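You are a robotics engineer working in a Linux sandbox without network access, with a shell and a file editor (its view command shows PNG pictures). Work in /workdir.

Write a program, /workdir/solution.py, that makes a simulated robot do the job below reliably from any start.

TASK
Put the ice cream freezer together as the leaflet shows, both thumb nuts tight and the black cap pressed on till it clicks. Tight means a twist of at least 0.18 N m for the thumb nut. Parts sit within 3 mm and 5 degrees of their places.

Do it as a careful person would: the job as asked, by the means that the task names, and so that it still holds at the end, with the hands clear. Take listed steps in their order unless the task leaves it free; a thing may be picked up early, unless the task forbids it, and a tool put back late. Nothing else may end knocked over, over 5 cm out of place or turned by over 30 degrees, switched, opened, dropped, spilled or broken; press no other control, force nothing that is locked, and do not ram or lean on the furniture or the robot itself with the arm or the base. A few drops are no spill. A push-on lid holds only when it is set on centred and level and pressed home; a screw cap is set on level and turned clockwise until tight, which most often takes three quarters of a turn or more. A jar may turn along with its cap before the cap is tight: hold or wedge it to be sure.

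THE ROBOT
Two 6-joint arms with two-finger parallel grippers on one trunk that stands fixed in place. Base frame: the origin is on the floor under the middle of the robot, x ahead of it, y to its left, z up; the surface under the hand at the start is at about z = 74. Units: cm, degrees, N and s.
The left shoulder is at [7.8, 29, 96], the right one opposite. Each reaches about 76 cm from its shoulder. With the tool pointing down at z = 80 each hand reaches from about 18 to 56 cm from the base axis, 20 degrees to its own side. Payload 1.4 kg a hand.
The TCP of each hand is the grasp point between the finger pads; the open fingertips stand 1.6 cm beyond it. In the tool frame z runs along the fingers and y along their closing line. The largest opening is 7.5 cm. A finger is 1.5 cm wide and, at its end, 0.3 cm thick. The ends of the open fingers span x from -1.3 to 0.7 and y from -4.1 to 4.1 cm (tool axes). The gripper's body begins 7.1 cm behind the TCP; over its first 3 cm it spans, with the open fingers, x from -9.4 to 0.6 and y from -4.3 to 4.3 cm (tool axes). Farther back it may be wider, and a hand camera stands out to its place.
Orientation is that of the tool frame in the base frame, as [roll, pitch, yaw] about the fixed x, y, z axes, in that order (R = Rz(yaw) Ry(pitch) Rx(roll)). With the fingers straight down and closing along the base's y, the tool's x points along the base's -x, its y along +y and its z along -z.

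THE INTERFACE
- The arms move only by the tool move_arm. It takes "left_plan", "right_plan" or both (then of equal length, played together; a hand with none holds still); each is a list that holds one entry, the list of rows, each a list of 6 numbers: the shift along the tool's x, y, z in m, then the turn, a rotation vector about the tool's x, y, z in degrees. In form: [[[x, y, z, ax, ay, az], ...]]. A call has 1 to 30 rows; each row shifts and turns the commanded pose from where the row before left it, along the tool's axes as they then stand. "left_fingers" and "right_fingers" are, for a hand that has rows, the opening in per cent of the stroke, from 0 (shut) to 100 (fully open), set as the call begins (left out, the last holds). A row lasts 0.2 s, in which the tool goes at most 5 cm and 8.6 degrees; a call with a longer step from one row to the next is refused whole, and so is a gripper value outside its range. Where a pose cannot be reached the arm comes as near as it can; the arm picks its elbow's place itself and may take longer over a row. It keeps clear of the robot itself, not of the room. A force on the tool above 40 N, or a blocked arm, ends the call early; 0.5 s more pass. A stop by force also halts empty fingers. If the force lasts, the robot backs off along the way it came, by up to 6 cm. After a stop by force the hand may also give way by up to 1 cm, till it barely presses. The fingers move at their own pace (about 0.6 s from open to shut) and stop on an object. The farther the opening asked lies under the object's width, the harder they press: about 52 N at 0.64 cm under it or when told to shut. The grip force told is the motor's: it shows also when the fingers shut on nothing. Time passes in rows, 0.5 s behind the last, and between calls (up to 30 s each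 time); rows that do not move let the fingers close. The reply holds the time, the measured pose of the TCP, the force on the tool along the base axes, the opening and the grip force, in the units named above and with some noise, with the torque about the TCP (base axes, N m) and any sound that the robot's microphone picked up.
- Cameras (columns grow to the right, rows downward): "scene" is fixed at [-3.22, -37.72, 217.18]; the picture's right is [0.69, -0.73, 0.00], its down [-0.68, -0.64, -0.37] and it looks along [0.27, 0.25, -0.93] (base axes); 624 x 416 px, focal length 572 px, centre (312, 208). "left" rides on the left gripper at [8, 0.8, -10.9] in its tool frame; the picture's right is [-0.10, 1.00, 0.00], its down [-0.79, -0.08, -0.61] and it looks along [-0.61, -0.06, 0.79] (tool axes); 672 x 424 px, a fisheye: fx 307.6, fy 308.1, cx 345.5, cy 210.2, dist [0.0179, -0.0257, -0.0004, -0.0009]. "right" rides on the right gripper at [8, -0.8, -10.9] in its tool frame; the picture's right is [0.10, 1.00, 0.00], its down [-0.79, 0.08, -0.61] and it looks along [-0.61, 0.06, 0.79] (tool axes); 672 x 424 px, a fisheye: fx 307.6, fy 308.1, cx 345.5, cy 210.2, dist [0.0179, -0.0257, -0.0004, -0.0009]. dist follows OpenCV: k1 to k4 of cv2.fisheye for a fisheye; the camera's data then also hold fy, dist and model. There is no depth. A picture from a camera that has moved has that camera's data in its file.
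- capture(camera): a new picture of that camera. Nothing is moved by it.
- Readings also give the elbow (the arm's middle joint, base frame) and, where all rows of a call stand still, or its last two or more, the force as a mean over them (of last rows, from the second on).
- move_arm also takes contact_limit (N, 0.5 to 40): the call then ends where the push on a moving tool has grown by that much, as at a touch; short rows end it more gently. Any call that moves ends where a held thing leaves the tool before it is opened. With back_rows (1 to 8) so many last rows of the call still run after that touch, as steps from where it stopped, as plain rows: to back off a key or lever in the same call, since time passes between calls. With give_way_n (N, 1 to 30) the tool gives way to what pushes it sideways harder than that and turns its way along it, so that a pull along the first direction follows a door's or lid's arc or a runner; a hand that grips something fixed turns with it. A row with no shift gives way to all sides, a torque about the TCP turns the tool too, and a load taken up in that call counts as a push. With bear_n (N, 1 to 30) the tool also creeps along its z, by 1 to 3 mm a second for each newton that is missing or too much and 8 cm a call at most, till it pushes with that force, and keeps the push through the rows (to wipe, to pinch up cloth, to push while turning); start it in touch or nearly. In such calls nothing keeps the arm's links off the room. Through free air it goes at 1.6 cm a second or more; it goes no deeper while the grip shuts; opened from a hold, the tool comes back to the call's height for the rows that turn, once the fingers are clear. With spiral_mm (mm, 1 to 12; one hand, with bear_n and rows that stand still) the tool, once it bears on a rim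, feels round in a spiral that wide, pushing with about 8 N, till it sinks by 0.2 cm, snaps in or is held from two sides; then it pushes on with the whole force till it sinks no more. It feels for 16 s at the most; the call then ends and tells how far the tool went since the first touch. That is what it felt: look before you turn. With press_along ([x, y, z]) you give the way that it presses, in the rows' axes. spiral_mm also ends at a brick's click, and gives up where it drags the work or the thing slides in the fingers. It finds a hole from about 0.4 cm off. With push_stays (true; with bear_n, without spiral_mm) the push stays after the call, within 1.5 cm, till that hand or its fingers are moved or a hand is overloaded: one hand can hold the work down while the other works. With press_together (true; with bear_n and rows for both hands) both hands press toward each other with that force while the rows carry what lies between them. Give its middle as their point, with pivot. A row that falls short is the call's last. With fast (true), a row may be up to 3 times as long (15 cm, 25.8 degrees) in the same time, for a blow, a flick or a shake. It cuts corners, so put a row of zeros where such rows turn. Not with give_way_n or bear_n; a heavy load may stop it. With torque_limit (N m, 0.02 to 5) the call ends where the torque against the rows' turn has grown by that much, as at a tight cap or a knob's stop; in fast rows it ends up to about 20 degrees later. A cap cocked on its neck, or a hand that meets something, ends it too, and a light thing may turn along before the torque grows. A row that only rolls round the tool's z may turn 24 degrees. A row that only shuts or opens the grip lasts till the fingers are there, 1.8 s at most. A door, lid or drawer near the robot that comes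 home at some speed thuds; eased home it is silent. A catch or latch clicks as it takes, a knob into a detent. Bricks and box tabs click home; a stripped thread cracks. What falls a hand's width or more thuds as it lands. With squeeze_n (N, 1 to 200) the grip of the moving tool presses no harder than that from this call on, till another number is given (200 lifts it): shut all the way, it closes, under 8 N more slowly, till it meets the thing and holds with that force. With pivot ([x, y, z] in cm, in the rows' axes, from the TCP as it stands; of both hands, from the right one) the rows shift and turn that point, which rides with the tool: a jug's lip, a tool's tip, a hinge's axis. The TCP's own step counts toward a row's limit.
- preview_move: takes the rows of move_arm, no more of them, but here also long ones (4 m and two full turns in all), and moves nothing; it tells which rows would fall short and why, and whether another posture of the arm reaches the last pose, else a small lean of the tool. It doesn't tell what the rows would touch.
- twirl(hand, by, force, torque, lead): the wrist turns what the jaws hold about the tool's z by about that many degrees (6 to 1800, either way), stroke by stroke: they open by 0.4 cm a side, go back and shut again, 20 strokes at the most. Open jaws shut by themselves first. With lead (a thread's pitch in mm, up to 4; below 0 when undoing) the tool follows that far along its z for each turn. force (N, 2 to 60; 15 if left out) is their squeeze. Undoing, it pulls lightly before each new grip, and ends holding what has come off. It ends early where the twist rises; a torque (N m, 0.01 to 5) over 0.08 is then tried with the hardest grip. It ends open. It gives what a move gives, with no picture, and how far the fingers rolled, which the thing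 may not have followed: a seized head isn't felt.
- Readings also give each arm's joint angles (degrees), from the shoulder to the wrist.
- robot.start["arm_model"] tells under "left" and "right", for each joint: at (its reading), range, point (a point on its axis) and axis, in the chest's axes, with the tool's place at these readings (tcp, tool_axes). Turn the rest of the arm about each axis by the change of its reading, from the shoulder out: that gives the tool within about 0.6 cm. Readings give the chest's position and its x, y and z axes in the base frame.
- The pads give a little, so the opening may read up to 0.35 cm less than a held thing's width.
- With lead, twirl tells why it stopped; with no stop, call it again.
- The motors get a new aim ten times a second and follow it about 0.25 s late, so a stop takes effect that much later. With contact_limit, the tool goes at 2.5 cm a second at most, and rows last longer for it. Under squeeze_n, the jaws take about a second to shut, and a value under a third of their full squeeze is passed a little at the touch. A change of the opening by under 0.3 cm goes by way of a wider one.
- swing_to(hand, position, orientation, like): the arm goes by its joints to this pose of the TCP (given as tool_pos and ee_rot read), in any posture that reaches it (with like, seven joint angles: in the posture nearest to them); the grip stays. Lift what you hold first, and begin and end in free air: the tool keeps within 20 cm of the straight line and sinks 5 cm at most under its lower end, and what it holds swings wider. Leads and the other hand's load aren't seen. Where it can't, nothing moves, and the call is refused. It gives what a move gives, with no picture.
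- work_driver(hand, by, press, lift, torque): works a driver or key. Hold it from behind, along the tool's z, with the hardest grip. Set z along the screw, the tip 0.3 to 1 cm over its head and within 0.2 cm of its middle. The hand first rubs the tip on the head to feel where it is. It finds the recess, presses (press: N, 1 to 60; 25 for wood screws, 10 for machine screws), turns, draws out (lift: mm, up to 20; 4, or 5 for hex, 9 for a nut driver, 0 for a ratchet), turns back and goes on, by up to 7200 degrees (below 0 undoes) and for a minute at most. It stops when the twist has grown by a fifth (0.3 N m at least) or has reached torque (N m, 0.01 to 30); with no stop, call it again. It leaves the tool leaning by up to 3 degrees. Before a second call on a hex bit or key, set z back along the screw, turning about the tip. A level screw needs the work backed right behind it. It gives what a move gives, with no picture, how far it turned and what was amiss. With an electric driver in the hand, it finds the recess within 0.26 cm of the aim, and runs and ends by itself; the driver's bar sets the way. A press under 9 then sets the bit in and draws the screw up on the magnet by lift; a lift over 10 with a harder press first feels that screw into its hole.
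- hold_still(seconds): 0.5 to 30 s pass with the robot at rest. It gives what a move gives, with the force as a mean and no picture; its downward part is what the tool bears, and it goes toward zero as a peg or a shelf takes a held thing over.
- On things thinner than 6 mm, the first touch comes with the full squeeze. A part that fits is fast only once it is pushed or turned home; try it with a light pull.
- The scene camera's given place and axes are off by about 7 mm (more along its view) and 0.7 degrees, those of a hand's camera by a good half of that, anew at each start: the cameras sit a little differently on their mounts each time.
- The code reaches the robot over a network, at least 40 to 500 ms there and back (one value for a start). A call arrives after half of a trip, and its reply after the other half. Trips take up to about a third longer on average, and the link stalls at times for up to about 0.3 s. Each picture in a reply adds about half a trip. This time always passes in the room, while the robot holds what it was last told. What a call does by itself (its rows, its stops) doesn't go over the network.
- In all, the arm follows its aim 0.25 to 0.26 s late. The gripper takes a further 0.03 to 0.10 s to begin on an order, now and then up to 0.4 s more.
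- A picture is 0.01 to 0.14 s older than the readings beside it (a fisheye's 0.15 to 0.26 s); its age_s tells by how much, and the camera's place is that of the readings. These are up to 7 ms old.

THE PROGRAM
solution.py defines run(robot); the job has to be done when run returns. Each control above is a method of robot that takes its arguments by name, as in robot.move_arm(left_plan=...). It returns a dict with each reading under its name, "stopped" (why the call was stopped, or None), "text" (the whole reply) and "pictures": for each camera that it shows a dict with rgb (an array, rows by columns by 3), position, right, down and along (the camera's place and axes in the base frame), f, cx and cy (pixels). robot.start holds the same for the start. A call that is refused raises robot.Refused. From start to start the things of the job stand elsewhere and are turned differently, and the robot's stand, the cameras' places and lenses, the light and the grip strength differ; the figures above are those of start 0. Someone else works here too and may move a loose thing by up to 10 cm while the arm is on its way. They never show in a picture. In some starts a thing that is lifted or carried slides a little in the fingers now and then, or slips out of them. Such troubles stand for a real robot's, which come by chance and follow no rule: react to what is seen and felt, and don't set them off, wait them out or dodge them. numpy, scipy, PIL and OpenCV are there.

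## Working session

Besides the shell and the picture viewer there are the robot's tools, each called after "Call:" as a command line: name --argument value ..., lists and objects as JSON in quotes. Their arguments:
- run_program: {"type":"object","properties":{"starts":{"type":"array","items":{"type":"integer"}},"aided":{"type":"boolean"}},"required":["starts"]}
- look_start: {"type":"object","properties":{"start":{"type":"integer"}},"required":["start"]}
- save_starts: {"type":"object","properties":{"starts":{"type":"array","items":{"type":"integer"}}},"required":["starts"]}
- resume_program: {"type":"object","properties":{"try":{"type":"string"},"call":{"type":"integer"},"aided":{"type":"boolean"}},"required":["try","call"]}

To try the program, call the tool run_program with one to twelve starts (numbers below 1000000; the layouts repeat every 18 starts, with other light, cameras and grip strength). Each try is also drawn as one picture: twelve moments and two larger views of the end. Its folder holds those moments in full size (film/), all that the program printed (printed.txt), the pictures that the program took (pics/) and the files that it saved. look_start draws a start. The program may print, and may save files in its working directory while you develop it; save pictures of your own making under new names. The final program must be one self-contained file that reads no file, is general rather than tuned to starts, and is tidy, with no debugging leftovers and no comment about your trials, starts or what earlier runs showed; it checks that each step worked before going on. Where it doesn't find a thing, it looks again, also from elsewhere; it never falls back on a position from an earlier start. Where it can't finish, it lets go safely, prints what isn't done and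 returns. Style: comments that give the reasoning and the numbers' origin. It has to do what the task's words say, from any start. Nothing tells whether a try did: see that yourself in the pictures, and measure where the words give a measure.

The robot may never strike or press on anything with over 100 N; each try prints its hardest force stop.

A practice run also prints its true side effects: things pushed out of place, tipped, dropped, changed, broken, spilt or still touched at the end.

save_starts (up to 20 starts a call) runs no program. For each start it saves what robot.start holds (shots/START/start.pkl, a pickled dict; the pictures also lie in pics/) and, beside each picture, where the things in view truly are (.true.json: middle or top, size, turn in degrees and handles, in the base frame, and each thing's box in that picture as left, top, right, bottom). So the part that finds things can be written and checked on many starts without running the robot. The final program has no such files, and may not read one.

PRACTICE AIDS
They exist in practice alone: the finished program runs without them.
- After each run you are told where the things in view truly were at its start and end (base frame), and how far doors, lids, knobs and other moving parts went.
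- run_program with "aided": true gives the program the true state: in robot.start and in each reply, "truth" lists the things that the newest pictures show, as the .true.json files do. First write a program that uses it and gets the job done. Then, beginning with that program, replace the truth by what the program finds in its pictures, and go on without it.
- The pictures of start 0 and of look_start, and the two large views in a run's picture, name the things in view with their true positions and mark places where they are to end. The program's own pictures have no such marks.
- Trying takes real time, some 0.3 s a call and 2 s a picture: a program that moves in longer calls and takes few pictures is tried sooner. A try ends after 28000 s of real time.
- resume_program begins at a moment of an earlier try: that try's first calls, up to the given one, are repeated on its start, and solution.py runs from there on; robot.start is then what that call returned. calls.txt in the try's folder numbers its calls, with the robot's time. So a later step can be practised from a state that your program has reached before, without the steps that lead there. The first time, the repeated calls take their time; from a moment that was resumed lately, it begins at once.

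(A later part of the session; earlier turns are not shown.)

```bash
cd /workdir && cat src/vis.py src/belief.py
```

```text
def lathe(profile, sides=24, phase=0.0, at=(0, 0, 0)):
    """A turned piece. profile: (radius, height, material of the band that starts here), going
    out along the bottom, up the outside and in along the top."""
    ring = np.array([heading(phase + 360 * i / sides) for i in range(sides)])
    points = np.vstack([r * ring + h * Z for r, h, _ in profile]) + at
    faces, paints = [], []
    for j, (r, _, paint) in enumerate(profile[:-1]):
        for i in range(sides):
            a, b = j * sides + i, j * sides + (i + 1) % sides
            for face, wide in (((a, b, b + sides), r), ((a, b + sides, a + sides), profile[j + 1][0])):
                if wide > 0:
                    faces.append(face)
                    paints.append(paint)
    return points, np.array(faces), paints


def solid(points, paint):
    """The convex piece round these points."""
    points = np.asarray(points, float)
    hull = ConvexHull(points)
    faces = hull.simplices
    a, b, c = points[faces].transpose(1, 0, 2)
    inward = np.sum(np.cross(b - a, c - a) * hull.equations[:, :3], axis=1) < 0
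    faces[inward] = faces[inward, ::-1]
    return points, faces, [paint] * len(faces)


def loft(sections, paint):
    """The piece that runs through these cross-sections of four corners each."""
    points, faces = np.vstack(sections), []
    quads = [(3, 2, 1, 0), tuple(range(len(points) - 4, len(points)))]
    quads += [(j + i, j + (i + 1) % 4, j + 4 + (i + 1) % 4, j + 4 + i) for j in range(0, len(points) - 4, 4) for i in range(4)]
    for a, b, c, d in quads:
        hollow = np.cross(points[b] - points[a], points[c] - points[a]) @ (points[d] - points[a]) > 0
        faces += [(a, b, d), (b, c, d)] if hollow else [(a, b, c), (a, c, d)]
    return points, np.array(faces), [paint] * len(faces)


def block(xs, ys, zs, paint):
    return solid([(x, y, z) for x in xs for y in ys for z in zs], paint)


def placed(piece, T):
    return apply(T, piece[0]), piece[1], piece[2]


class Mesh:
    """A thing's surface as triangles, with the edges that a picture can show."""

    def __init__(self, *pieces):
        starts = np.cumsum([0] + [len(p[0]) for p in pieces])
        self.points = np.vstack([p[0] for p in pieces])
        self.faces = np.vstack([p[1] + s for p, s in zip(pieces, starts)])
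        self.paints = np.array([paint for p in pieces for paint in p[2]])
        self.middle = (self.points.min(axis=0) + self.points.max(axis=0)) / 2
        self.half = self.points.max(axis=0) - self.middle
        self.radius = np.linalg.norm(self.points - self.middle, axis=1).max()
        a, b, c = self.points[self.faces].transpose(1, 0, 2)
        self.normals = unit(np.cross(b - a, c - a))
        owner = {(f[i], f[(i + 1) % 3]): n for n, f in enumerate(self.faces.tolist()) for i in range(3)}
        edges = np.array([(u, v, n, owner.get((v, u), n)) for (u, v), n in owner.items() if u < v or (v, u) not in owner])
        bend = np.sum(self.normals[edges[:, 2]] * self.normals[edges[:, 3]], axis=1)
        border = self.paints[edges[:, 2]] != self.paints[edges[:, 3]]
        keep = (bend < 0.9995) | border
        self.ends, self.sides = edges[keep, :2], edges[keep, 2:]
        # Bends under 35 degrees are shaded smoothly and show only as outlines.
        self.border, self.crease = border[keep], bend[keep] < 0.82

    def dots(self, spacing):
        """Points all over the surface, about spacing apart."""
        found = []
        for corners in self.points[self.faces]:
            n = int(np.linalg.norm(corners - np.roll(corners, 1, axis=0), axis=1).max() / spacing * 1.3) + 1
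            i, j = np.triu_indices(n + 1)
            found.append(np.c_[i, j - i, n - j] / n @ corners)
        found = np.vstack([self.points, *found])
        return found[np.unique(np.round(found / spacing), axis=0, return_index=True)[1]]

    @cached_property
    def tree(self):
        return cKDTree(self.dots(0.3))

    @cached_property
    def cloud(self):
        return self.dots(0.9)


class View:
    """A picture with its lens. Points are given in the camera's axes (right, down, along)."""

    def __init__(self, picture):
        self.rgb = picture['rgb']
        self.size = np.array(self.rgb.shape[1::-1])
        axes = np.array([picture['right'], picture['down'], picture['along']]).T
        self.pose = pose(picture['position'], Rotation.from_matrix(axes).as_matrix())
        self.focal = np.array([picture['f'], picture.get('fy', picture['f'])])
        self.centre = np.array([picture['cx'], picture['cy']])
        self.bend = picture.get('dist')
        self.maps = {}
        self.tone = cv2.GaussianBlur(self.rgb.astype(np.float32), (0, 0), 0.7)
        self.free = np.ones(self.rgb.shape[:2], np.uint8)
        if self.bend is not None:
            v, u = np.indices(self.free.shape)
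            self.free[np.hypot(u - self.centre[0], v - self.centre[1]) > 328] = 0  # the fisheye's black corners

    def spread(self, angle):
        return angle * (1 + sum(k * angle ** (2 * i + 2) for i, k in enumerate(self.bend)))

    def project(self, P):
        if self.bend is None:
            return P[..., :2] / np.maximum(P[..., 2:], 1e-3) * self.focal + self.centre
        r = np.maximum(np.linalg.norm(P[..., :2], axis=-1, keepdims=True), 1e-9)
        return P[..., :2] / r * self.spread(np.minimum(np.arctan2(r, P[..., 2:]), 1.45)) * self.focal + self.centre

    def rays(self, pixels):
        u = (np.asarray(pixels, float) - self.centre) / self.focal
        if self.bend is None:
            return unit(np.concatenate([u, np.ones_like(u[..., :1])], axis=-1))
        r = np.maximum(np.linalg.norm(u, axis=-1, keepdims=True), 1e-9)
        angles = np.linspace(0, 1.45, 300)
        angle = np.interp(r, self.spread(angles), angles)
        return np.concatenate([u / r * np.sin(angle), np.cos(angle)], axis=-1)

    def usable(self, pixels):
        u = np.round(pixels).astype(int)
        inside = np.all((u >= 2) & (u < self.size - 2), axis=-1)
        u = np.clip(u, 0, self.size - 1)
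        return inside & (self.free[u[..., 1], u[..., 0]] > 0)


def sample(image, pixels):
    flat = pixels.reshape(len(pixels), -1, 2).astype(np.float32)
    values = cv2.remap(image, flat[..., 0], flat[..., 1], cv2.INTER_LINEAR, borderMode=cv2.BORDER_REPLICATE)
    return values.reshape(pixels.shape[:-1] + image.shape[2:])


def first_hit(rays, bodies):
    """Distance along each ray from the camera to the nearest of the bodies (mesh, pose in the camera)."""
    depth = np.full(len(rays), np.inf)
    rays = rays.astype(np.float32)
    for mesh, T in bodies:
        a, b, c = apply(T, mesh.points)[mesh.faces].astype(np.float32).transpose(1, 0, 2)
        n = np.cross(b - a, c - a)
        height = np.sum(n * a, axis=1)
        a, b, c, n, height = (v[height < 0] for v in (a, b, c, n, height))
        inside = (rays @ np.cross(a, b).T <= 0) & (rays @ np.cross(b, c).T <= 0) & (rays @ np.cross(c, a).T <= 0)
        i, j = np.nonzero(inside)
        np.minimum.at(depth, i, height[j] / np.minimum(np.sum(rays[i] * n[j], axis=1), -1e-12))
    return depth


def shadow(view, mesh, T):
    """The pixels that a mesh at T (in the camera) covers."""
    corners = apply(T, mesh.points)[mesh.faces]
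    corners = corners[(np.sum((mesh.normals @ T[:3, :3].T) * corners[:, 0], axis=1) < 0) & (corners[..., 2].max(axis=1) > 0)]
    shares = np.linspace(0, 0.8, 5)[:, None]  # a fisheye bends straight edges
    rims = corners[:, :, None] * (1 - shares) + np.roll(corners, -1, axis=1)[:, :, None] * shares
    mask = np.zeros(view.rgb.shape[:2], np.uint8)
    for rim in np.round(view.project(rims.reshape(-1, 15, 3)) * 4).astype(np.int32):
        cv2.fillPoly(mask, [rim], 1, shift=2)
    return mask


class Outline:
    """Points along those edges of a mesh that a view shows, with the mesh at T in the camera."""

    def __init__(self, view, mesh, T, others=(), spacing=3.0):
        P = apply(T, mesh.points)
        facing = np.sum((mesh.normals @ T[:3, :3].T) * P[mesh.faces[:, 0]], axis=1) < 0
        one, two = facing[mesh.sides].T
        shown = np.nonzero((one != two) | ((one | two) & (mesh.border | mesh.crease)))[0]
        a, b = view.project(P[mesh.ends[shown].T])
        length = np.minimum(np.linalg.norm(b - a, axis=1), 400) + 1e-6
        run = np.cumsum(length)
        marks = np.arange(spacing / 2, run[-1], spacing)
        k = np.searchsorted(run, marks)
        share, edge = ((run[k] - marks) / length[k])[:, None], shown[k]
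        u, v = mesh.ends[edge].T
        Q = P[u] * share + P[v] * (1 - share)
        pixels = view.project(Q)
        along = unit(view.project(Q + 0.01 * unit(P[v] - P[u])) - pixels)
        keep = np.nonzero(view.usable(pixels))[0]
        distance = np.linalg.norm(Q[keep], axis=1)
        keep = keep[first_hit(unit(Q[keep]), [(mesh, T), *others]) > distance - 0.12]
        self.edge, self.share = edge[keep], share[keep]
        self.points = (mesh.points[u] * share + mesh.points[v] * (1 - share))[keep]
        self.pixels, self.normals = pixels[keep], along[keep] @ [[0, 1], [-1, 0]]
        self.strong = ((one != two) | mesh.border)[self.edge]

    def match(self, view, reach):
        """For each point the offset (px, along its normal) of the edge that the picture shows
        within reach, and a weight that is 0 where it shows none."""
        if not len(self.pixels):
            return np.zeros(0), np.zeros(0)
        steps = np.arange(-reach - 1.5, reach + 1.51, 0.5)
        across = self.pixels[:, None] + steps[None, :, None] * self.normals[:, None]
        along = self.normals[:, None] @ [[0, 1], [-1, 0]]
        tone = sum(sample(view.tone, across + s * along) for s in (-1.2, 0, 1.2)) / 3
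        slope = np.linalg.norm(tone[:, 2:] - tone[:, :-2], axis=2) * view.usable(across[:, 1:-1])
        left, mid, right, steps = slope[:, :-2], slope[:, 1:-1], slope[:, 2:], steps[2:-2]
        contrast = mid / (tone[:, 2:-2].mean(axis=2) + 25)
        merit = (mid >= left) * (mid > right) * (left > 0) * (right > 0) * np.sqrt(np.minimum(contrast, 0.25)) * np.exp(-(steps / reach) ** 2)
        i, j = np.arange(len(merit)), merit.argmax(axis=1)
        left, mid, right = left[i, j], mid[i, j], right[i, j]
        offset = steps[j] + 0.25 * np.clip((left - right) / np.minimum(left + right - 2 * mid, -1e-6), -1, 1)
        return offset, (merit[i, j] > 0) * np.clip((contrast[i, j] - 0.02) / 0.08, 0, 1)


def edge_maps(view, spread):
    """For eight directions, how clearly an edge across that direction lies within spread px."""
    if spread not in view.maps:
        gx, gy = (cv2.Sobel(view.tone, cv2.CV_32F, a, 1 - a, scale=0.125) for a in (1, 0))
        xx, xy, yy = ((a * b).sum(axis=2) for a, b in ((gx, gx), (gx, gy), (gy, gy)))
        contrast = np.sqrt(xx + yy) / (view.tone.mean(axis=2) + 25)
        ridge = contrast > 0.9 * cv2.blur(contrast, (5, 5)) + 0.008  # soft shadows have no ridge
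        strength = np.clip((contrast - 0.02) / 0.08, 0, 1) * ridge * view.free
        angle = np.arctan2(2 * xy, xx - yy)
        disc = cv2.getStructuringElement(cv2.MORPH_ELLIPSE, (2 * spread + 1,) * 2)
        maps = [strength * np.clip(3.5 * np.cos(angle - k * np.pi / 4) - 2.4, 0, 1) for k in range(8)]
        view.maps[spread] = np.array([cv2.GaussianBlur(cv2.dilate(m.astype(np.float32), disc), (0, 0), 0.4 + 0.6 * spread) for m in maps])
    return view.maps[spread]


def edge_scores(view, pixels, normals, spread):
    """How well each set of outline points (last axes: point, xy) lies on the picture's edges."""
    kind = np.round(np.arctan2(normals[..., 1], normals[..., 0]) * 8 / np.pi).astype(int) % 8
    at = np.clip(np.round(pixels).astype(int), 0, view.size - 1)
    return edge_maps(view, spread)[kind, at[..., 1], at[..., 0]].mean(axis=-1)


def best_start(view, T, outline, S):
    """Tries the outline at every shift in the picture that the covariance S allows, and with each of
    the two likeliest changes of its shape. Gives the best as a motion, and the px still in doubt."""
    some = slice(None, None, 1 + len(outline.pixels) // 150)
    root = np.linalg.cholesky(S)
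    rates = pixel_rates(view, T, outline)[some] @ root
    mean = rates.mean(axis=0)
    sway = mean @ mean.T + 0.3 * np.eye(2)
    to_shift = mean.T @ np.linalg.inv(sway)
    still = np.eye(6) - to_shift @ mean
    sizes, ways = np.linalg.svd((rates @ still).reshape(-1, 6) / np.sqrt(len(rates)), full_matrices=False)[1:]
    blur = np.sqrt(np.trace(sway))
    if blur < 1.6 and sizes[0] < 1:
        return np.zeros(6), 0
    spread = 1 if blur < 5 else 2
    reach = np.minimum(3 * np.sqrt(np.diag(sway)) + 1, 80) // spread
    shifts = spread * np.stack(np.meshgrid(*(np.arange(-r, r + 1) for r in reach)), axis=-1).reshape(-1, 2)
    steps = [np.linspace(-2.4, 2.4, 2 * min(n, 4) + 1) if n else [0] for n in (0.8 * sizes[:2]).astype(int)]
    best = (-np.inf, None)
    for a in steps[0]:
        for b in steps[1]:
            change = still @ (a * ways[0] + b * ways[1])
            pixels = view.project(apply(T @ nudge(root @ change), outline.points[some]))
            motions = change + shifts @ to_shift.T
            scores = edge_scores(view, pixels + shifts[:, None], outline.normals[some], spread) - 0.008 * np.sum(motions**2, axis=1)
            if scores.max() > best[0]:
                best = scores.max(), motions[scores.argmax()]
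    return root @ best[1], np.linalg.norm(np.r_[np.minimum(sizes[:2], 1.5), sizes[2:]]) + spread / 2


def pixel_rates(view, T, outline):
    """How far each point of the outline moves in the picture per unit of a small motion of its mesh."""
    moved = [view.project(apply(T @ nudge(1e-4 * m), outline.points)) for m in np.eye(6)]
    return np.stack([(m - outline.pixels) / 1e-4 for m in moved], axis=-1)


class Fit:
    """Lays a mesh on a picture's edges, starting from the pose T (in the camera) whose error has
    the covariance S. Gives the motion from T, its information, and how well the picture agrees."""

    def __init__(self, view, mesh, T, S, others=(), rims_only=False):
        self.motion, self.information, self.support, self.surprise, self.count = np.zeros(6), np.zeros((6, 6)), 0.0, 0.0, 0
        self.outline = outline = Outline(view, mesh, T, others)
        if len(outline.pixels) < 10:
            return
        self.count = len(outline.pixels)
        self.motion, rest = best_start(view, T, outline, S)
        reaches = [r for r in (9, 7, 5, 4) if r < 2.5 * rest + 1] + [3, 2, 2]
        prior = np.linalg.inv(S)
        for reach in reaches:
            now = T @ nudge(self.motion)
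            self.outline = outline = Outline(view, mesh, now, others)
            self.count = len(outline.pixels)
            if self.count < 10:
                return
            offset, clear = outline.match(view, reach)
            A = np.einsum('ni,nij->nj', outline.normals, pixel_rates(view, now, outline))
            # An edge is found to about 0.3 px, but neighbours share their errors (shading, bevels,
            # the model's own), so that a long outline is worth no more than some 25 points.
            scale = max(0.6, reach / 3.5)
            worth = clear * np.where(outline.strong, 1, 0.5 * (not rims_only)) / (1 + self.count / 25) / (0.5 * scale) ** 2
            step = np.zeros(6)
            for _ in range(5):
                weight = worth / (1 + ((offset - A @ step) / scale) ** 2)
                self.information = A.T @ (A * weight[:, None])
                step = np.linalg.solve(self.information + prior, A.T @ (weight * offset) - prior @ self.motion)
            self.motion = motion_of(nudge(self.motion) @ nudge(step))
        self.agrees = np.minimum(2 * clear, 1) * (np.abs(offset - A @ step) < 1.1)
        self.support = np.average(self.agrees, weights=np.where(outline.strong, 1, 1e-3 if rims_only else 0.3))
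        self.surprise = np.sqrt(self.motion @ prior @ self.motion)
class Belief:
    """One Kalman filter over the arms' errors, the cameras' mounts and the parts' poses. It keeps
    what they have in common, so that a part seen beside the pail is known well against the pail
    even while both are known poorly in the room."""

    def __init__(self):
        self.P, self.members = np.zeros((0, 0)), []

    def claim(self, member, spread):
        n = len(self.P)
        self.P = np.pad(self.P, (0, len(spread)))
        self.P[n:, n:] = np.diag(np.square(spread))
        self.members.append(member)
        return slice(n, len(self.P))

    def loosen(self, slot, spread, axes=None):
        root = np.diag(spread) if axes is None else adjoint(axes) * spread
        self.P[slot, slot] += root @ root.T

    def forget(self, slot, spread):
        self.P[slot], self.P[:, slot] = 0, 0
        self.loosen(slot, spread)

    def against(self, thing, other):
        """Rates of the thing's motion (in its own axes) as seen from the other, or from the room."""
        return adjoint(inv(thing.pose())) @ (thing.rates() - (other.rates() if other else 0))

    def covariance(self, H):
        return H @ self.P @ H.T + 1e-9 * np.eye(len(H))

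    def settle(self, H, motion, information):
        """Takes in a finding that moved the best guess of H x by motion, with that information."""
        S, PH = self.covariance(H), self.P @ H.T
        change = PH @ np.linalg.solve(S, motion)
        self.P -= PH @ np.linalg.solve(np.eye(len(H)) + information @ S, information) @ PH.T
        self.P = (self.P + self.P.T) / 2
        for member in self.members:
            member.absorb(change[member.slot])

    def measure(self, H, value, spread):
        S, noise = self.covariance(H), np.diag(np.square(spread))
        self.settle(H, S @ np.linalg.solve(S + noise, value), np.linalg.inv(noise))


class Thing:
    """Something with an estimated pose on its holder: an arm, another thing, or (None) the room."""

    def __init__(self, belief, name, mesh, holder=None, local=np.eye(4), spread=np.zeros(6)):
        self.belief, self.name, self.mesh, self.holder, self.local = belief, name, mesh, holder, local
        self.slot = belief.claim(self, spread)

    def pose(self):
        return self.holder.pose() @ self.local if self.holder else self.local

    def rates(self):
        """Its motion in the room's axes per unit of each of the filter's unknowns."""
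        J = self.holder.rates() if self.holder else np.zeros((6, len(self.belief.P)))
        J[:, self.slot] += adjoint(self.pose())
        return J

    def absorb(self, change):
        self.local = self.local @ nudge(change)

    def put(self, holder, local, spread):
        """Starts afresh from this pose."""
        self.holder, self.local = holder, local
        self.belief.forget(self.slot, spread)

    def pass_to(self, holder):
        """From now on it moves with this holder."""
        A = np.eye(len(self.belief.P))
        A[self.slot] = self.belief.against(self, holder)
        self.belief.P = A @ self.belief.P @ A.T
        self.holder, self.local = holder, inv(holder.pose()) @ self.pose() if holder else self.pose()

    def loosen(self, spread, axes=None):
        """It may have moved by spread, in its own axes or in these (given in the room's)."""
        self.belief.loosen(self.slot, spread, None if axes is None else inv(self.pose()) @ axes)

    def expect(self, other, T, spread):
        """Takes in that it lies at the pose T (room axes) against the other, within spread."""
        self.belief.measure(self.belief.against(self, other), motion_of(inv(self.pose()) @ T), spread)
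```

```bash
cd /workdir && cat src/parts.py src/kinds.py
```

```text
TABLE = 74.0


def mark(radius, height, paint, sides=16, phase=0.0, at=(0, 0, 0)):
    """The mouth of a hole in a level face."""
    return lathe([(radius + 0.03, height + 0.003, paint), (radius, height + 0.003, 'hole'), (0, height + 0.003, 'hole')], sides, phase, at)


def around(pieces, count):
    return [placed(piece, upright((0, 0, 0), 360 * i / count)) for i in range(count) for piece in pieces]


# The parts, measured from close pictures. Each has its origin under its axis and z up.
FLOOR, RIM, EAR, STUD, STUD_TOP = 1.17, 12.89, 14.19, 10.0, 15.9
PAIL = Mesh(
    lathe([(0, 0, 'green'), (7.55, 0, 'green'), (7.69, 1.66, 'hoop'), (7.77, 2.63, 'green'), (8.35, 9.72, 'hoop'),
           (8.43, 10.67, 'green'), (8.6, RIM, 'green'), (7.69, RIM, 'green'), (6.77, FLOOR, 'wood'), (0, FLOOR, 'wood')], 16),
    lathe([(4.97, FLOOR, 'iron'), (4.97, 2.11, 'iron'), (4.11, 2.11, 'iron'), (4.11, FLOOR, 'iron')], 32),
    *around([solid([(x, y, z) for y in (-1.3, 1.3) for x, z in ((8.3, EAR), (11.3, EAR), (11.3, 13.41), (8.27, 9.35))], 'iron'),
             lathe([(0.23, EAR, 'tin'), (0.23, 15.8, 'tin'), (0.15, STUD_TOP, 'tin'), (0, STUD_TOP, 'tin')], 12, at=(STUD, 0, 0))], 2))
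CANISTER = Mesh(lathe([(0, 0, 'tin'), (4, 0, 'tin'), (4, 11.2, 'tin'), (3.7, 11.2, 'tin'), (3.7, 0.4, 'tin'), (0, 0.4, 'tin')], 40))
DASHER = Mesh(
    lathe([(0, 0.1, 'iron'), (0.48, 0.1, 'iron'), (0.48, 13.7, 'iron'), (0, 13.7, 'iron')], 16),
    block((-0.34, 0.34), (-0.34, 0.34), (13.7, 14.8), 'iron'),
    lathe([(0.3, 14.8, 'iron'), (0.3, 15.68, 'iron'), (0.2, 15.8, 'iron'), (0, 15.8, 'iron')], 12),
    *around([block((2.68, 3.5), (-0.29, 0.29), (0.3, 9.27), 'wood'), block((0.3, 3.35), (-0.25, 0.25), (0, 0.3), 'iron'),
             block((0.3, 2.68), (-0.19, 0.19), (4.43, 5.02), 'iron'), block((0.3, 2.68), (-0.19, 0.19), (8.49, 9.08), 'iron')], 4))
LID = Mesh(lathe([(0, 0, 'tin'), (3.6, 0, 'tin'), (3.6, 0.6, 'tin'), (4.25, 0.6, 'tin'), (4.25, 0.85, 'tin'), (1.57, 0.85, 'tin'),
                  (1.57, 2.35, 'tin'), (0.56, 2.35, 'hole'), (0, 2.35, 'hole')], 40))
BRIDGE = Mesh(block((-11.3, 11.3), (-1.5, 1.5), (0, 0.8), 'red'), mark(0.58, 0.8, 'red'),
              *around([mark(0.37, 0.8, 'red', at=(STUD, 0, 0)), block((-7, 7), (1.3, 1.5), (0.8, 0.9), 'red')], 2))
REST = Mesh(block((-7, 7), (-0.6, 0.6), (0, 0.5), 'wood'), *around([block((6, 7), (-2.5, 2.5), (0, 1.2), 'wood')], 2))
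CRANK = Mesh(
    block((-1.1, 1.1), (-1.1, 1.1), (0, 1.22), 'red'), mark(0.53, 1.22, 'red', 4, 45), block((1.1, 6.76), (-0.57, 0.57), (0, 0.85), 'red'),
    lathe([(0.53, 0.85, 'wood'), (0.77, 2, 'wood'), (1.06, 3.47, 'wood'), (0.96, 4.6, 'wood'), (0.82, 5, 'wood'), (0, 5, 'wood')], 20, at=(5.75, 0, 0)))
NUT = Mesh(lathe([(0, 0, 'brass'), (0.9, 0, 'brass'), (0.9, 0.3, 'brass'), (1.38, 0.3, 'brass'), (1.38, 1.5, 'brass'), (0.3, 1.5, 'hole'), (0, 1.5, 'hole')], 32))
CAP = Mesh(lathe([(0, 0, 'black'), (0.95, 0, 'black'), (0.95, 1.1, 'black'), (0.88, 1.55, 'black'), (0.45, 1.74, 'black'), (0, 1.8, 'black')]))


def finger_pieces(width, tip=1.25):
    """The two fingers at this opening, in tool axes: cross-sections measured from the hand's camera."""
    sections = ((-7.2, 0.3, 2.42, -9.2, 1), (-5.4, 0.3, 2.42, -6.4, 1), (-1.42, 0.08, 0.75, -2.9, 0.65), (tip, 0, 0.27, -0.58, 0.27))
    return [loft([[(x, side * (width / 2 + y), z) for x, y in ((0.655, inner), (0.655, outer), (back, back_outer), (back, inner))[::side]]
                  for z, inner, outer, back, back_outer in sections], 'black') for side in (-1, 1)]


PALM = block((-9.4, 0.7), (-5, 5), (-11, -6.6), 'black')
WRIST = [lathe([(0, -24, 'black'), (3.3, -24, 'black'), (3.3, -11, 'black'), (0, -11, 'black')], 8, at=(-4.4, 0, 0)),
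         block((6.8, 10.4), (-2.2, 2.2), (-13.4, -9.9), 'black'), block((-1.5, 7), (-1.2, 1.2), (-12.6, -11.2), 'black')]
class Kind:
    """How a sort of part is gripped and set in its place.

    width: across the grip. floor: the fingertips' height on it. overlap: how much of it the pads cover.
    grips: (point, the hand's yaw on it, cost). turns: how many yaws of it are alike.
    seat: its height in the pail when home. gates: the heights at which it meets something that it
    must be in line with, each with the play (cm) that there is."""

    def __init__(self, mesh, width, floor, overlap, grips, turns, seat, gates, cants=(0,)):
        self.mesh, self.width, self.floor, self.overlap = mesh, width, floor, overlap
        self.grips, self.turns, self.seat, self.gates, self.cants = grips, turns, seat, gates, cants
        self.alike = [upright((0, 0, 0), 360 * i / turns) for i in range(turns)]


MIDDLE, ROUND = [((0, 0), 0, 0)], 24
KINDS = {
    'pail': Kind(PAIL, 0, 0, 0, [], 2, 0, []),
    # Wider than the jaws open, so it is taken by its wall.
    'canister': Kind(CANISTER, 0.5, 9.2, 2.0, [((0, y), 0, 0) for y in (-3.85, 3.85)], ROUND, FLOOR, [('pail', RIM, 0.8), ('pail', 2.11, 0.08)]),
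    'dasher': Kind(DASHER, 0.96, 11.2, 2.4, [((0, 0), yaw, 0) for yaw in range(0, 90, 15)], 4, FLOOR + 0.4, [('canister', 11.2, 0.1)]),
    'lid': Kind(LID, 3.14, 1.12, 1.2, MIDDLE, ROUND, FLOOR + 11.2 - 0.6, [('dasher', 15.8, 0.1), ('canister', 11.2, 0.08)]),
    'bridge': Kind(BRIDGE, 3.04, -0.3, 1.2, [((x, 0), 0, abs(x) / 4) for x in (-4.5, -2.8, 0, 3.4, 4.5)], 2, EAR, [('dasher', 15.8, 0.12), ('pail', STUD_TOP, 0.07)], (0, -7, 7, -14, 14)),
    'nut': Kind(NUT, 2.76, 0.25, 1.25, MIDDLE, ROUND, EAR + 0.8, [('pail', STUD_TOP, 0.06)]),
    'crank': Kind(CRANK, 2.2, 0.22, 1.0, [((0, 0), 0, 0), ((0, 0), 180, 0.7)], 1, EAR + 0.8, [('dasher', 15.8, 0.1), ('dasher', 14.8, 0.06)], (0, -7, 7)),
    'cap': Kind(CAP, 1.9, 0.3, 1.2, MIDDLE, ROUND, EAR + 2.12, [('dasher', 15.8, 0.06)]),
}


class Part(Thing):
    def __init__(self, belief, name, T, spread):
        self.kind = KINDS[name]
        super().__init__(belief, name, self.kind.mesh, None, T, spread)


def lift_of(kind):
    guide, height, _ = kind.gates[0]
    return KINDS[guide].seat + height + 1.0 - kind.seat
```

```bash
cd /workdir && cat src/arm.py src/plan.py
```

```text
class Arm:
    """One arm. Its readings come from the motors; the true joint angles differ from them by an
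    offset, a sag under the hand's weight, play in the gears and a small wobble, and its foot sits
    a little askew. All of that is estimated."""

    def __init__(self, rig, side):
        self.rig, self.side, belief = rig, side, rig.belief
        start = rig.robot.start
        self.chain = Chain(start['arm_model'][side], np.array(start['chest position']))
        self.foot = Thing(belief, side + ' foot', None, None, pose(self.chain.base), doubt(0.7, (0.9, 0.9, 0)))
        self.slot = belief.claim(self, np.r_[1.2, 1, 1, 2.5, 2.5, 2.5, np.repeat([0.25, 0.03, WOBBLE], 6)])
        self.errors = np.r_[np.zeros(6), SAG, PLAY, np.zeros(6)]
        self.play, self.q, self.width, self.halted = np.zeros(6), None, None, False
        self.hand = Thing(belief, side + ' hand', None, self)
        self.read(start)
        self.aim, self.bias, self.way = self.reading, np.zeros(6), np.zeros(6)
        self.mount = inv(self.reading) @ View(start['pictures'][side]).pose
        self.camera = Thing(belief, side + ' camera', None, self, self.mount, doubt(0.6, 0.35))

    def read(self, reply):
        side = self.side
        self.reading = pose(reply[side + '_tool_pos'], Rotation.from_euler('xyz', reply[side + '_ee_rot'], degrees=True).as_matrix())
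        self.force, self.torque = np.array(reply[side + '_contact_force']), np.array(reply[side + '_ft_torque'])
        self.grip = reply[side + '_gripper_force']
        if self.width != reply[side + '_gripper_width']:
            self.width = reply[side + '_gripper_width']
            self.fingers = Mesh(*finger_pieces(self.width), PALM)
            self.hand.mesh = Mesh(*finger_pieces(self.width), PALM, *WRIST)
        # The pose is told more finely than the joint angles, so these are worked back from it.
        told, q = np.array(reply[side + '_joint angles'])[self.chain.used], self.chain.inverse(self.reading)
        q = told if q is None or np.abs(q - told).max() > 1 else q
        travel = np.zeros(6) if self.q is None else q - self.q
        travel = np.sign(travel) * np.maximum(np.abs(travel) - 0.06, 0)  # less the readings' noise
        self.q, self.play = q, np.clip(self.play - travel / 0.15, -1, 1)
        keep = np.r_[np.ones(18), np.exp(-np.abs(travel) / 0.7)]
        belief = self.rig.belief
        self.errors *= keep
        belief.P[self.slot] *= keep[:, None]
        belief.P[:, self.slot] *= keep
        belief.loosen(self.slot, np.r_[0.01 * np.sqrt(np.abs(travel)), np.zeros(12), WOBBLE * np.sqrt(1 - keep[18:] ** 2)])
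        self.absorb(0)

    def basis(self, q):
        """The joints' errors (degrees) per unit of each unknown."""
        T, points, axes = self.chain.links(q)
        lever = np.sum(axes * np.cross(apply(T, [-3.5, 0, -9.5]) - points, -Z), axis=1)
        return np.hstack([np.eye(6), np.diag(lever / 30), np.diag(self.play), np.eye(6)])

    def absorb(self, change):
        self.errors += change
        B = self.basis(self.q)
        self.skew = self.foot.pose() @ pose(-self.chain.base)
        T, points, axes = self.chain.links(self.q + B @ self.errors)
        self.true = self.skew @ T
        self.screws = adjoint(self.skew) @ np.radians(np.vstack([np.cross(points, axes).T, axes.T])) @ B

    def pose(self):
        return self.true

    def rates(self):
        J = self.foot.rates()
        J[:, self.slot] = self.screws
        return J

    def pose_at(self, q):
        """Where the tool truly is at these readings."""
        return self.skew @ self.chain.forward(q + self.basis(q) @ self.errors)

    def joints_for(self, T):
        """The readings at which the tool is truly at T, or None."""
        q = self.chain.inverse(inv(self.skew) @ T)
        return None if q is None else q - self.basis(q - self.errors[:6]) @ self.errors

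    def slack(self, T):
        """How many degrees the pose keeps from the nearest joint limit (below 0: out of reach)."""
        q = self.chain.inverse(inv(self.skew) @ T)
        if q is None:
            return -90.0
        q = q - self.errors[:6]
        # The elbow is straight at 14 degrees; near that the arm cannot be steered outward.
        return min(np.min(q - self.chain.low), np.min(self.chain.high - q), (q[2] - 22) / 2)

    def send(self, aims, fingers=None, **options):
        """Plays these commanded poses, a row each, or more where the step is too long for one."""
        if fingers is not None:
            options[self.side + '_fingers'] = float(np.clip(100 * fingers / 7.5, 0, 100))
        rows = []
        for T in aims:
            far, angle = gap(self.aim, T)
            count, start = int(max(1, np.ceil(far / 4.8), np.ceil(angle / 8.4))), self.aim
            for i in range(count):
                goal = between(start, T, (i + 1) / count)
                step, self.aim = inv(self.aim) @ goal, goal
                rows.append([float(v) for v in (*step[:3, 3] / 100, *rotvec(step))])
        for first in range(0, len(rows), 30):
            reply = self.rig.call('move_arm', **{self.side + '_plan': [rows[first:first + 30]]}, **options)
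            self.halted = bool(reply['stopped']) or any('out of reach' in key for key in reply)
            if self.halted:
                self.aim = self.reading
                break
        return reply

    def follow(self, path, rest=2, free=True, **options):
        """Takes the joints through these readings. Friction makes each joint trail its command by
        a dead band, so the command leads by that much in the way the joint goes. What is left
        over at the end of a free move (the load, a command that a stop has shifted) is learnt."""
        aims, last, way = [], self.q, self.way.copy()
        for q in path:
            way, last = np.clip(way + (q - last) / 0.12, -1, 1), q
            aims.append(self.chain.forward(q + self.bias + DEAD_BAND * way))
        reply = self.send(aims + aims[-1:] * rest, **options)
        self.way = way
        if free and not self.halted:
            self.bias = self.bias + 0.6 * np.clip(path[-1] - self.q, -1.5, 1.5) * np.abs(way)
        return reply

    def line(self, poses, pace):
        """The readings along straight lines through these true poses, pace cm apart at most."""
        path, last = [], self.pose()
        for T in poses:
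            far, angle = gap(last, T)
            count = int(max(1, np.ceil(far / pace), np.ceil(angle / min(6, 2 * pace + 2))))
            path += [self.joints_for(between(last, T, (i + 1) / count)) for i in range(count)]
            last = T
        return path

    def glide(self, *poses, pace=3.0, **options):
        return self.follow(self.line(poses, pace), **options)

    def swing(self, T):
        goal = self.chain.forward(self.joints_for(T))
        self.rig.call('swing_to', hand=self.side, position=goal[:3, 3].tolist(),
                      orientation=Rotation.from_matrix(goal[:3, :3]).as_euler('xyz', degrees=True).tolist())
        self.aim = goal


DEAD_BAND = np.array([0.26, 0.8, 0.35, 0.42, 0.42, 0.35])  # degrees, from slow sweeps of each joint
# Fitted to camera poses all over the table: degrees per 30 cm of the hand's lever, and half the play.
SAG, PLAY = np.array([0, 0.35, 0, 0.9, 1.1, 0.1]), np.array([0.14, 0.04, 0, 0, 0.06, 0.04])
WOBBLE = 0.08  # degrees that a joint may lie off after a move, beyond what is modelled


class Rig:
    """The robot, with both arms and what is known of them."""

    def __init__(self, robot):
        self.robot, self.belief, self.parts = robot, Belief(), []
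        self.left, self.right = self.arms = [Arm(self, 'left'), Arm(self, 'right')]

    def call(self, name, **arguments):
        reply = getattr(self.robot, name)(**arguments)
        for arm in self.arms:
            arm.read(reply)
        return reply

    def other(self, arm):
        return self.arms[arm is self.left]

    def view(self, arm, picture=None):
        """A picture from the arm's camera, with the hand's own fingers masked out."""
        view = View(picture or self.robot.capture(camera=arm.side)['pictures'][arm.side])
        view.arm, view.whole = arm, view.free
        view.free = view.free * (cv2.dilate(shadow(view, arm.fingers, inv(arm.camera.local)), np.ones((7, 7), np.uint8)) == 0)
        return view

    def hiders(self, view, thing):
        """What may stand between the camera and the thing, as (mesh, pose in the camera)."""
        C = inv(view.arm.camera.pose())
        T = C @ thing.pose()
        middle = apply(T, thing.mesh.middle)
        found = []
        for other in [self.other(view.arm).hand, *self.parts]:
            if other is not thing and getattr(other, 'seen', True):
                U = C @ other.pose()
                m = apply(U, other.mesh.middle)
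                along = np.clip(m @ unit(middle), 0, np.linalg.norm(middle))
                if np.linalg.norm(m - along * unit(middle)) < other.mesh.radius + thing.mesh.radius:
                    found.append((other.mesh, U))
        return found

    def sight(self, view, thing, jumps=(), need=0.55):
        """Looks for the thing where it is believed to be, and takes in what the picture shows. jumps:
        covariances of sudden moves that it may have made; one counts if it explains the picture
        clearly better. Gives the fit; its 'good' tells whether the thing was there."""
        camera = view.arm.camera
        H = self.belief.against(thing, camera)
        T, S, others = inv(camera.pose()) @ thing.pose(), self.belief.covariance(H), self.hiders(view, thing)
        fit, leap = Fit(view, thing.mesh, T, S, others), 0
        for jump in jumps:
            if fit.support > 0.85 and fit.surprise < 3:
                break
            wide = Fit(view, thing.mesh, T, S + jump, others)
            if wide.support > fit.support + 0.06 or (fit.surprise > 4.5 and wide.support > fit.support - 0.02):
                fit, leap = wide, jump
        fit.good, fit.leapt = fit.support >= need and fit.surprise < 6, np.any(leap)
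        if fit.good:
            self.belief.P[thing.slot, thing.slot] += leap
            self.belief.settle(H, fit.motion, fit.information)
        return fit

    def calibrate(self, view):
        """The fingers' outline in the camera's own picture tells how it sits on its mount."""
        arm, free = view.arm, view.free
        view.free, view.maps = view.whole.copy(), {}
        view.free[285:] = 0  # lower down the picture shows the palm, which is modelled only roughly
        H = self.belief.against(arm.hand, arm.camera)
        fit = Fit(view, arm.fingers, inv(arm.camera.local), self.belief.covariance(H), rims_only=True)
        if fit.support > 0.5:
            self.belief.settle(H, fit.motion, fit.information)
        view.free, view.maps = free, {}
        return fit
TRUNK_FRONT, TRUNK_TOP = 13.5, 97.0  # the arms refuse to bring a hand closer to their stand


@lru_cache
def hand_dots(width):
    """Points on the hand at this opening, and the room that each should keep: errors of
    pose and of steering grow with the distance from the fingertips."""
    fingers = Mesh(*finger_pieces(width, tip=1.6))
    fine, coarse = fingers.dots(0.4), np.vstack([fingers.cloud, Mesh(PALM, *WRIST).dots(1.4)])
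    dots = np.vstack([fine[fine[:, 2] > -1.5], coarse[coarse[:, 2] <= -1.5]])
    return dots, np.minimum(0.2 + 0.22 * (1.6 - dots[:, 2]), 1.6)


def distances(points, obstacles, most):
    """From each point to the table, the robot's trunk or the obstacles (mesh, pose), up to most."""
    trunk = np.maximum(points[:, 0] - TRUNK_FRONT, points[:, 2] - TRUNK_TOP)
    least = np.minimum(np.minimum(points[:, 2] - TABLE, trunk), most)
    for mesh, T in obstacles:
        local = apply(inv(T), points)
        near = np.all(np.abs(local - mesh.middle) < mesh.half + most, axis=1)
        if near.any():
            least[near] = np.minimum(least[near], mesh.tree.query(local[near], distance_upper_bound=most)[0])
    return least


def hand_room(T, width, obstacles):
    """The share, up to 1, that the hand at T keeps of the room that it should."""
    dots, margins = hand_dots(round(width, 1))
    return min(1, np.min(distances(apply(T, dots), obstacles, 1.6) / margins))


def outward(arm, point):
    return np.degrees(np.arctan2(*(point - arm.chain.base)[1::-1]))


def pinch(point, floor, overlap, yaw, lean, cant=0.0):
    """The tool pose that pinches an upright thing at point (x, y), with the fingertips down to
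    the height floor and the middle of the pads' overlap on that point."""
    R = rot(heading(yaw) * cant) @ hand_down(yaw, lean)
    tips = np.array([(0.655, 0, 1.6), (-0.58, 0, 1.6)]) @ R.T
    middle = R @ [0.1 - 0.25 * overlap * np.cos(np.radians(lean)) ** 2 * (overlap > 1.5), 0, 1.6 - overlap / 2]
    return pose([point[0] - middle[0], point[1] - middle[1], floor - tips[:, 2].min()], R)


def raised(arm, T, height, blend, load):
    """A pose that the arm reaches, up and back from T, with the lowest of the load's points (tool
    axes) at the height. blend: 0 goes straight up, 1 back along the fingers."""
    back = unit((1 - blend) * Z - blend * T[:3, 2])
    away = heading(outward(arm, T[:3, 3]))
    for extra in np.arange(0, 12):
        for inward in (1, -1):  # far out the hand must lean more and draw in, near the trunk the opposite
            U = shifted(turned(T, np.cross(away, Z) * 4 * extra * inward, T[:3, 3]), -away * extra * inward)
            U = shifted(U, back * max(0, height - apply(U, load)[:, 2].min()) / back[2])
            if arm.slack(U) > 4 and hand_room(U, 7.5, []) > 0.9:
                return U
    return None


def joint_path(arm, start, poses):
    """Readings through these true poses, straight in the joints' angles, so within reach all along."""
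    path = [start]
    for T in poses:
        first, last = path[-1], arm.joints_for(T)
        count = int(np.abs((last - first) / [4, 4, 4.5, 5, 5.5, 7]).max()) + 1
        path += [first + (last - first) * (i + 1) / count for i in range(count)]
    return path[1:]
```

```bash
cd /workdir && cat src/job.py
```

```text
LEANS = (0, 8, 16, 24, 32, 40, 48, 56, -10)
LYING = doubt((0.3, 0.3, 0.02), (0.15, 0.15, 3))


class Trouble(Exception):
    """A step did not work out."""


class Job:
    def __init__(self, rig):
        self.rig, self.belief, self.pail, self.fixtures = rig, rig.belief, None, []

    # Planning

    def obstacles(self, *but):
        return [(p.mesh, p.pose()) for p in self.rig.parts if p not in but and not isinstance(p.holder, Arm)] + self.fixtures

    def held(self, arm):
        return next((p for p in self.rig.parts if p.holder is arm), None)

    def strain(self, arm, T, lift):
        """A cost for working at this tool pose and up to lift cm above it; inf out of reach."""
        slack = arm.slack(T)
        if slack > 3:
            slack = min(slack, arm.slack(shifted(T, Z * lift)) + 1)
        if slack <= 3:
            return np.inf
        q = arm.chain.inverse(inv(arm.skew) @ T)
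        return (max(0, 12 - slack) / 6) ** 2 + ((q[4] - 90) / 40) ** 2 + (q[5] / 90) ** 2 + (max(0, 55 - q[2]) / 20) ** 2

    def best_pose(self, arm, choices, lift, width, obstacles, limit=np.inf):
        """Of the choices (tool pose, cost) the one that is easiest to reach with room for the hand."""
        best, least = None, limit
        for cost, i in sorted((extra + self.strain(arm, T, lift), i) for i, (T, extra) in enumerate(choices)):
            if cost >= least:
                break
            T = choices[i][0]
            free = hand_room(T, width, obstacles)
            if free > 0.5:
                free = min(free, *(hand_room(shifted(T, Z * up), width, obstacles) for up in np.arange(1.5, max(2, min(lift, 6)), 2)))
                cost += 20 * (1 - free) ** 2
            if free > 0.5 and cost < least:
                best, least = T, cost
        return best, least

    def plan(self, part, arm, at, goals, lift, limit=np.inf):
        """The best grip with which the arm can take the part at the pose 'at' and lower it by lift to one
        of the goals (pose, cost). Gives the cost, the tool's pose at the pick and the point gripped."""
        kind, others, best = part.kind, self.obstacles(part), (limit, None, None)
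        floor = max(kind.floor, TABLE + 0.25 - at[2, 3])
        grips = [(extra + (lean / 30) ** 2 + (lean < 0) + (cant / 5) ** 2, point, yaw, lean, cant)
                 for point, yaw, extra in kind.grips for lean in LEANS for cant in kind.cants]
        for cost, point, yaw, lean, cant in sorted(grips):
            if cost >= best[0]:
                break
            G = pinch(point, floor, kind.overlap, yaw, lean, cant)
            place, more = self.best_pose(arm, [(T @ G, extra) for T, extra in goals], lift, kind.width + 1.0, others, best[0] - cost)
            if place is not None:
                pick, most = self.best_pose(arm, [(at @ S @ G, 0) for S in kind.alike], 4, kind.width + 2, others, best[0] - cost - more)
                if pick is not None:
                    best = cost + more + most, pick, apply(pick @ inv(G), [*point, floor + kind.overlap / 2])
        return best

    def load(self, arm):
        """Points (tool axes) of the hand and of what it holds."""
        part = self.held(arm)
        if part is None:
            return hand_dots(7.5)[0][::2]
        return np.vstack([hand_dots(round(arm.width, 1))[0][::2], apply(part.local, part.mesh.cloud)])

    def route(self, arm, goal):
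        """Readings of a way to the goal that passes over everything: (up and across, down)."""
        dots = self.load(arm)
        obstacles, start = self.obstacles(), arm.pose()
        top = max(TABLE + 16, *(apply(T, mesh.points)[:, 2].max() for mesh, T in obstacles)) + 2.5
        ends = [distances(apply(T, dots), obstacles, 2.0).min() for T in (start, goal)]
        best = -np.inf, None
        for height, first, last in [(top + up, a, b) for up in (0, 4) for a, b in ((0.3, 0.6), (0, 0.3), (0, 0), (0.6, 0), (0.6, 1), (1, 0.6))]:
            vias = [raised(arm, start, height, first, dots), raised(arm, goal, height, last, dots)]
            if any(T is None for T in vias):
                continue
            across = joint_path(arm, arm.q, vias)
            down = joint_path(arm, across[-1], [goal])
            worst = 0
            for q in across + down:
                T = arm.pose_at(q)
                need = min(1.8, *(end + 0.15 * gap(T, U)[0] - 0.3 for end, U in zip(ends, (start, goal))))
                worst = min(worst, distances(apply(T, dots), obstacles, 2.0).min() - need)
            if worst > best[0]:
                best = worst, (across, down)
            if worst >= 0:
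                break
        if best[0] < -1.2:
            raise Trouble('no clear way for the %s hand' % arm.side)
        return best[1]

    # Moving and looking

    def travel(self, arm, goal, **options):
        across, down = self.route(arm, goal)
        arm.follow(across + down, **options)
        self.check_hold(arm)

    def check_hold(self, arm):
        part = self.held(arm)
        if part and arm.halted:
            arm.send([arm.aim] * 3)
        if part and arm.width < max(0.12, part.kind.width - 0.8):
            part.pass_to(None)
            raise Trouble('the %s left the fingers' % part.name)

    def look(self, arm, *parts):
        """Takes a picture and takes in the pail and these parts. Tells which of them were seen."""
        view = self.rig.view(arm)
        fits = {part: self.rig.sight(view, part, self.jumps(part)) for part in dict.fromkeys((self.pail, *parts))}
        self.note(view, fits)
        return [fits[part].good for part in parts]

    def jumps(self, part):
        """Covariances of the sudden moves that a part may make. Between the pads it slides and swings
        in their plane; standing, it is pushed over the table or shifts within its play."""
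        if isinstance(part.holder, Arm):
            axes = adjoint(pose(part.point, part.local[:3, :3].T))
            return [np.linalg.multi_dot([axes, np.diag(doubt((k, 0.1 * k, k), (3 * k, 10 * k, 5 * k)) ** 2), axes.T]) for k in (0.15, 0.6)]
        return [np.diag(doubt((k, k, 0.02), (0.3, 0.3, 10 * k)) ** 2) for k in (0.25,)]

    def note(self, view, fits):
        pass

    def steer(self, arm, T, tolerance, tries=3, **options):
        for _ in range(tries):
            arm.glide(T, pace=1.2, **options)
            if gap(arm.pose(), T)[0] < tolerance:
                break

    def pick(self, part, arm, tool, point):
        kind = part.kind
        G, point = inv(part.pose()) @ tool, apply(inv(part.pose()), point)
        over = Z * (part.mesh.points[:, 2].max() - kind.floor + 1.5 if part.name != 'crank' else 3.5)
        while arm.slack(shifted(tool, over)) < 2:
            over = over * 0.9
        self.travel(arm, shifted(tool, over), fingers=min(7.5, kind.width + 3))
        if not self.look(arm, part)[0]:
            raise Trouble('the %s is not where it was' % part.name)
        arm.glide(shifted(part.pose() @ G, Z * 1.0), pace=1.2, fingers=kind.width + 2)
        self.look(arm, part)
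        self.steer(arm, part.pose() @ G, 0.13)
        show(arm, 'at grip', part.pose() @ G)
        arm.send([arm.aim] * 2, fingers=0)
        show(arm, 'shut', part.pose() @ G)
        part.pass_to(arm)
        part.loosen(doubt((0.1, 0.3, 0.06), (1.5, 1.5, 3)), pose(apply(part.pose(), point), arm.pose()[:3, :3]))
        part.local = shifted(part.local, -Y * apply(part.local, point)[1])
        part.point = point
        before = part.local
        arm.glide(shifted(arm.pose(), Z * 2.5), pace=1)
        self.check_hold(arm)
        self.look(arm, part)
        show(arm, 'lifted');print('   in hand moved', p6(inv(before) @ part.local))

    def seats(self, part):
        """The poses (with a cost) at which the part is home."""
        kind, P = part.kind, self.pail.pose()
        if part.name == 'nut':
            return [(P @ pose([part.stud, 0, kind.seat]) @ S, 0) for S in kind.alike]
        if part.name == 'crank':
            return [(P @ upright(Z * kind.seat, yaw), 3.0 * (yaw % 180 == 0)) for yaw in (0, 90, 180, 270)]
        return [(P @ pose(Z * kind.seat) @ S, 0) for S in kind.alike]

    def named(self, name):
        return next(p for p in self.rig.parts if p.name == name)

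    def park(self, arm):
        goal = arm.chain.forward(np.array([48 * np.sign(arm.chain.base[1]) * arm.chain.axes[0, 2], 0, 85, 90, 90, 0]))
        if gap(arm.pose(), goal)[0] > 6:
            self.travel(arm, goal)

    def over(self, part, home, guide, height, up):
        """The part's pose, level and turned as at home (pail's axes), up cm over that height on the guide's axis."""
        point = apply(guide.pose(), [*home[:2, 3], height] if guide is self.pail else Z * height)
        return pose(point + Z * up, (self.pail.pose() @ home)[:3, :3])

    def lower(self, part):
        arm, kind = part.holder, part.kind
        G = inv(part.local)
        tool, _ = self.best_pose(arm, [(T @ G, extra) for T, extra in self.seats(part)], lift_of(kind), kind.width + 1, self.obstacles())
        if tool is None:
            raise Trouble('the %s cannot be brought to its place' % part.name)
        home = inv(self.pail.pose()) @ tool @ part.local
        self.travel(arm, shifted(tool, Z * lift_of(kind)))
        for name, height, play in kind.gates:
            self.align(part, home, self.named(name), height, play)
        return home

    def align(self, part, home, guide, height, play):
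        """Brings the part in line with the guide, just over that height on it."""
        arm = part.holder
        for attempt in range(5):
            self.look(arm, guide, part)
            T = self.over(part, home, guide, height, 0.35)
            off = part.pose()[:3, 3] - T[:3, 3]
            print('   gate', guide.name, height, 'off', off, rotvec(part.pose() @ inv(T)), 'F', arm.force)
            if np.hypot(*off[:2]) < play + 0.02 * attempt and off[2] < max(0.4, 3 * play) or attempt == 4:
                break
            arm.glide(T @ inv(part.local), pace=1.2)
            self.check_hold(arm)

    def above(self, part, home):
        return (inv(self.pail.pose()) @ part.pose())[2, 3] - home[2, 3]

    def sink(self, part, home, within=0.2):
        arm = part.holder
        name, height, _ = part.kind.gates[-1]
        for attempt in range(3):
            T = self.over(part, home, self.named(name), height, 0)
            T[2, 3] = max((self.pail.pose() @ home)[2, 3] - 0.4, part.pose()[2, 3] - 1.5 if part.name != 'dasher' else 0)
            tool = T @ inv(part.local)
            if attempt:
                turns = np.linspace(0, 1, 21)[1:]
                arm.glide(*[shifted(tool, heading(720 * t) * 0.2 * attempt * min(1, 2 * t + 0.3)) for t in turns], tool, pace=0.6, free=False)
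            else:
                arm.glide(tool, pace=0.5, free=False)
            print('   sunk', attempt, self.above(part, home), 'F', arm.force)
            self.look(arm, part)
            print('   seen', p6(inv(self.pail.pose()) @ part.pose())[:3], tilt_of(part.pose()))
            if self.above(part, home) < within:
                break

    def release(self, part):
        arm = part.holder
        part.pass_to(self.pail)
        part.loosen(doubt((0.08, 0.08, 0.15), 1))
        arm.send([arm.aim] * 2, fingers=part.kind.width + 1.2)
        arm.glide(shifted(arm.pose(), Z * 3.5), pace=1.2, free=False)
        self.look(arm, part)
        print('   released', part.name, p6(part.local))

    def span(self, arm, T, about, width, obstacles, way):
        """How far the tool can be turned from T about the upright through that point, in the way given."""
        for angle in range(10, 210, 10):
            U = turned(T, Z * way * angle, about)
            if arm.slack(U) < 5 or abs(arm.joints_for(U)[4] - 90) > 60 or hand_room(U, width, obstacles) < 0.7:
                break
        return angle - 10

    def twist(self, arm, T, about, angle, step=8, drop=0.0, **options):
        count = int(np.ceil(abs(angle) / step))
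        poses = [shifted(turned(T, Z * angle * (i + 1) / count, about), -Z * drop * (i + 1) / count) for i in range(count)]
        return arm.follow([arm.joints_for(U) for U in poses], **options)
```

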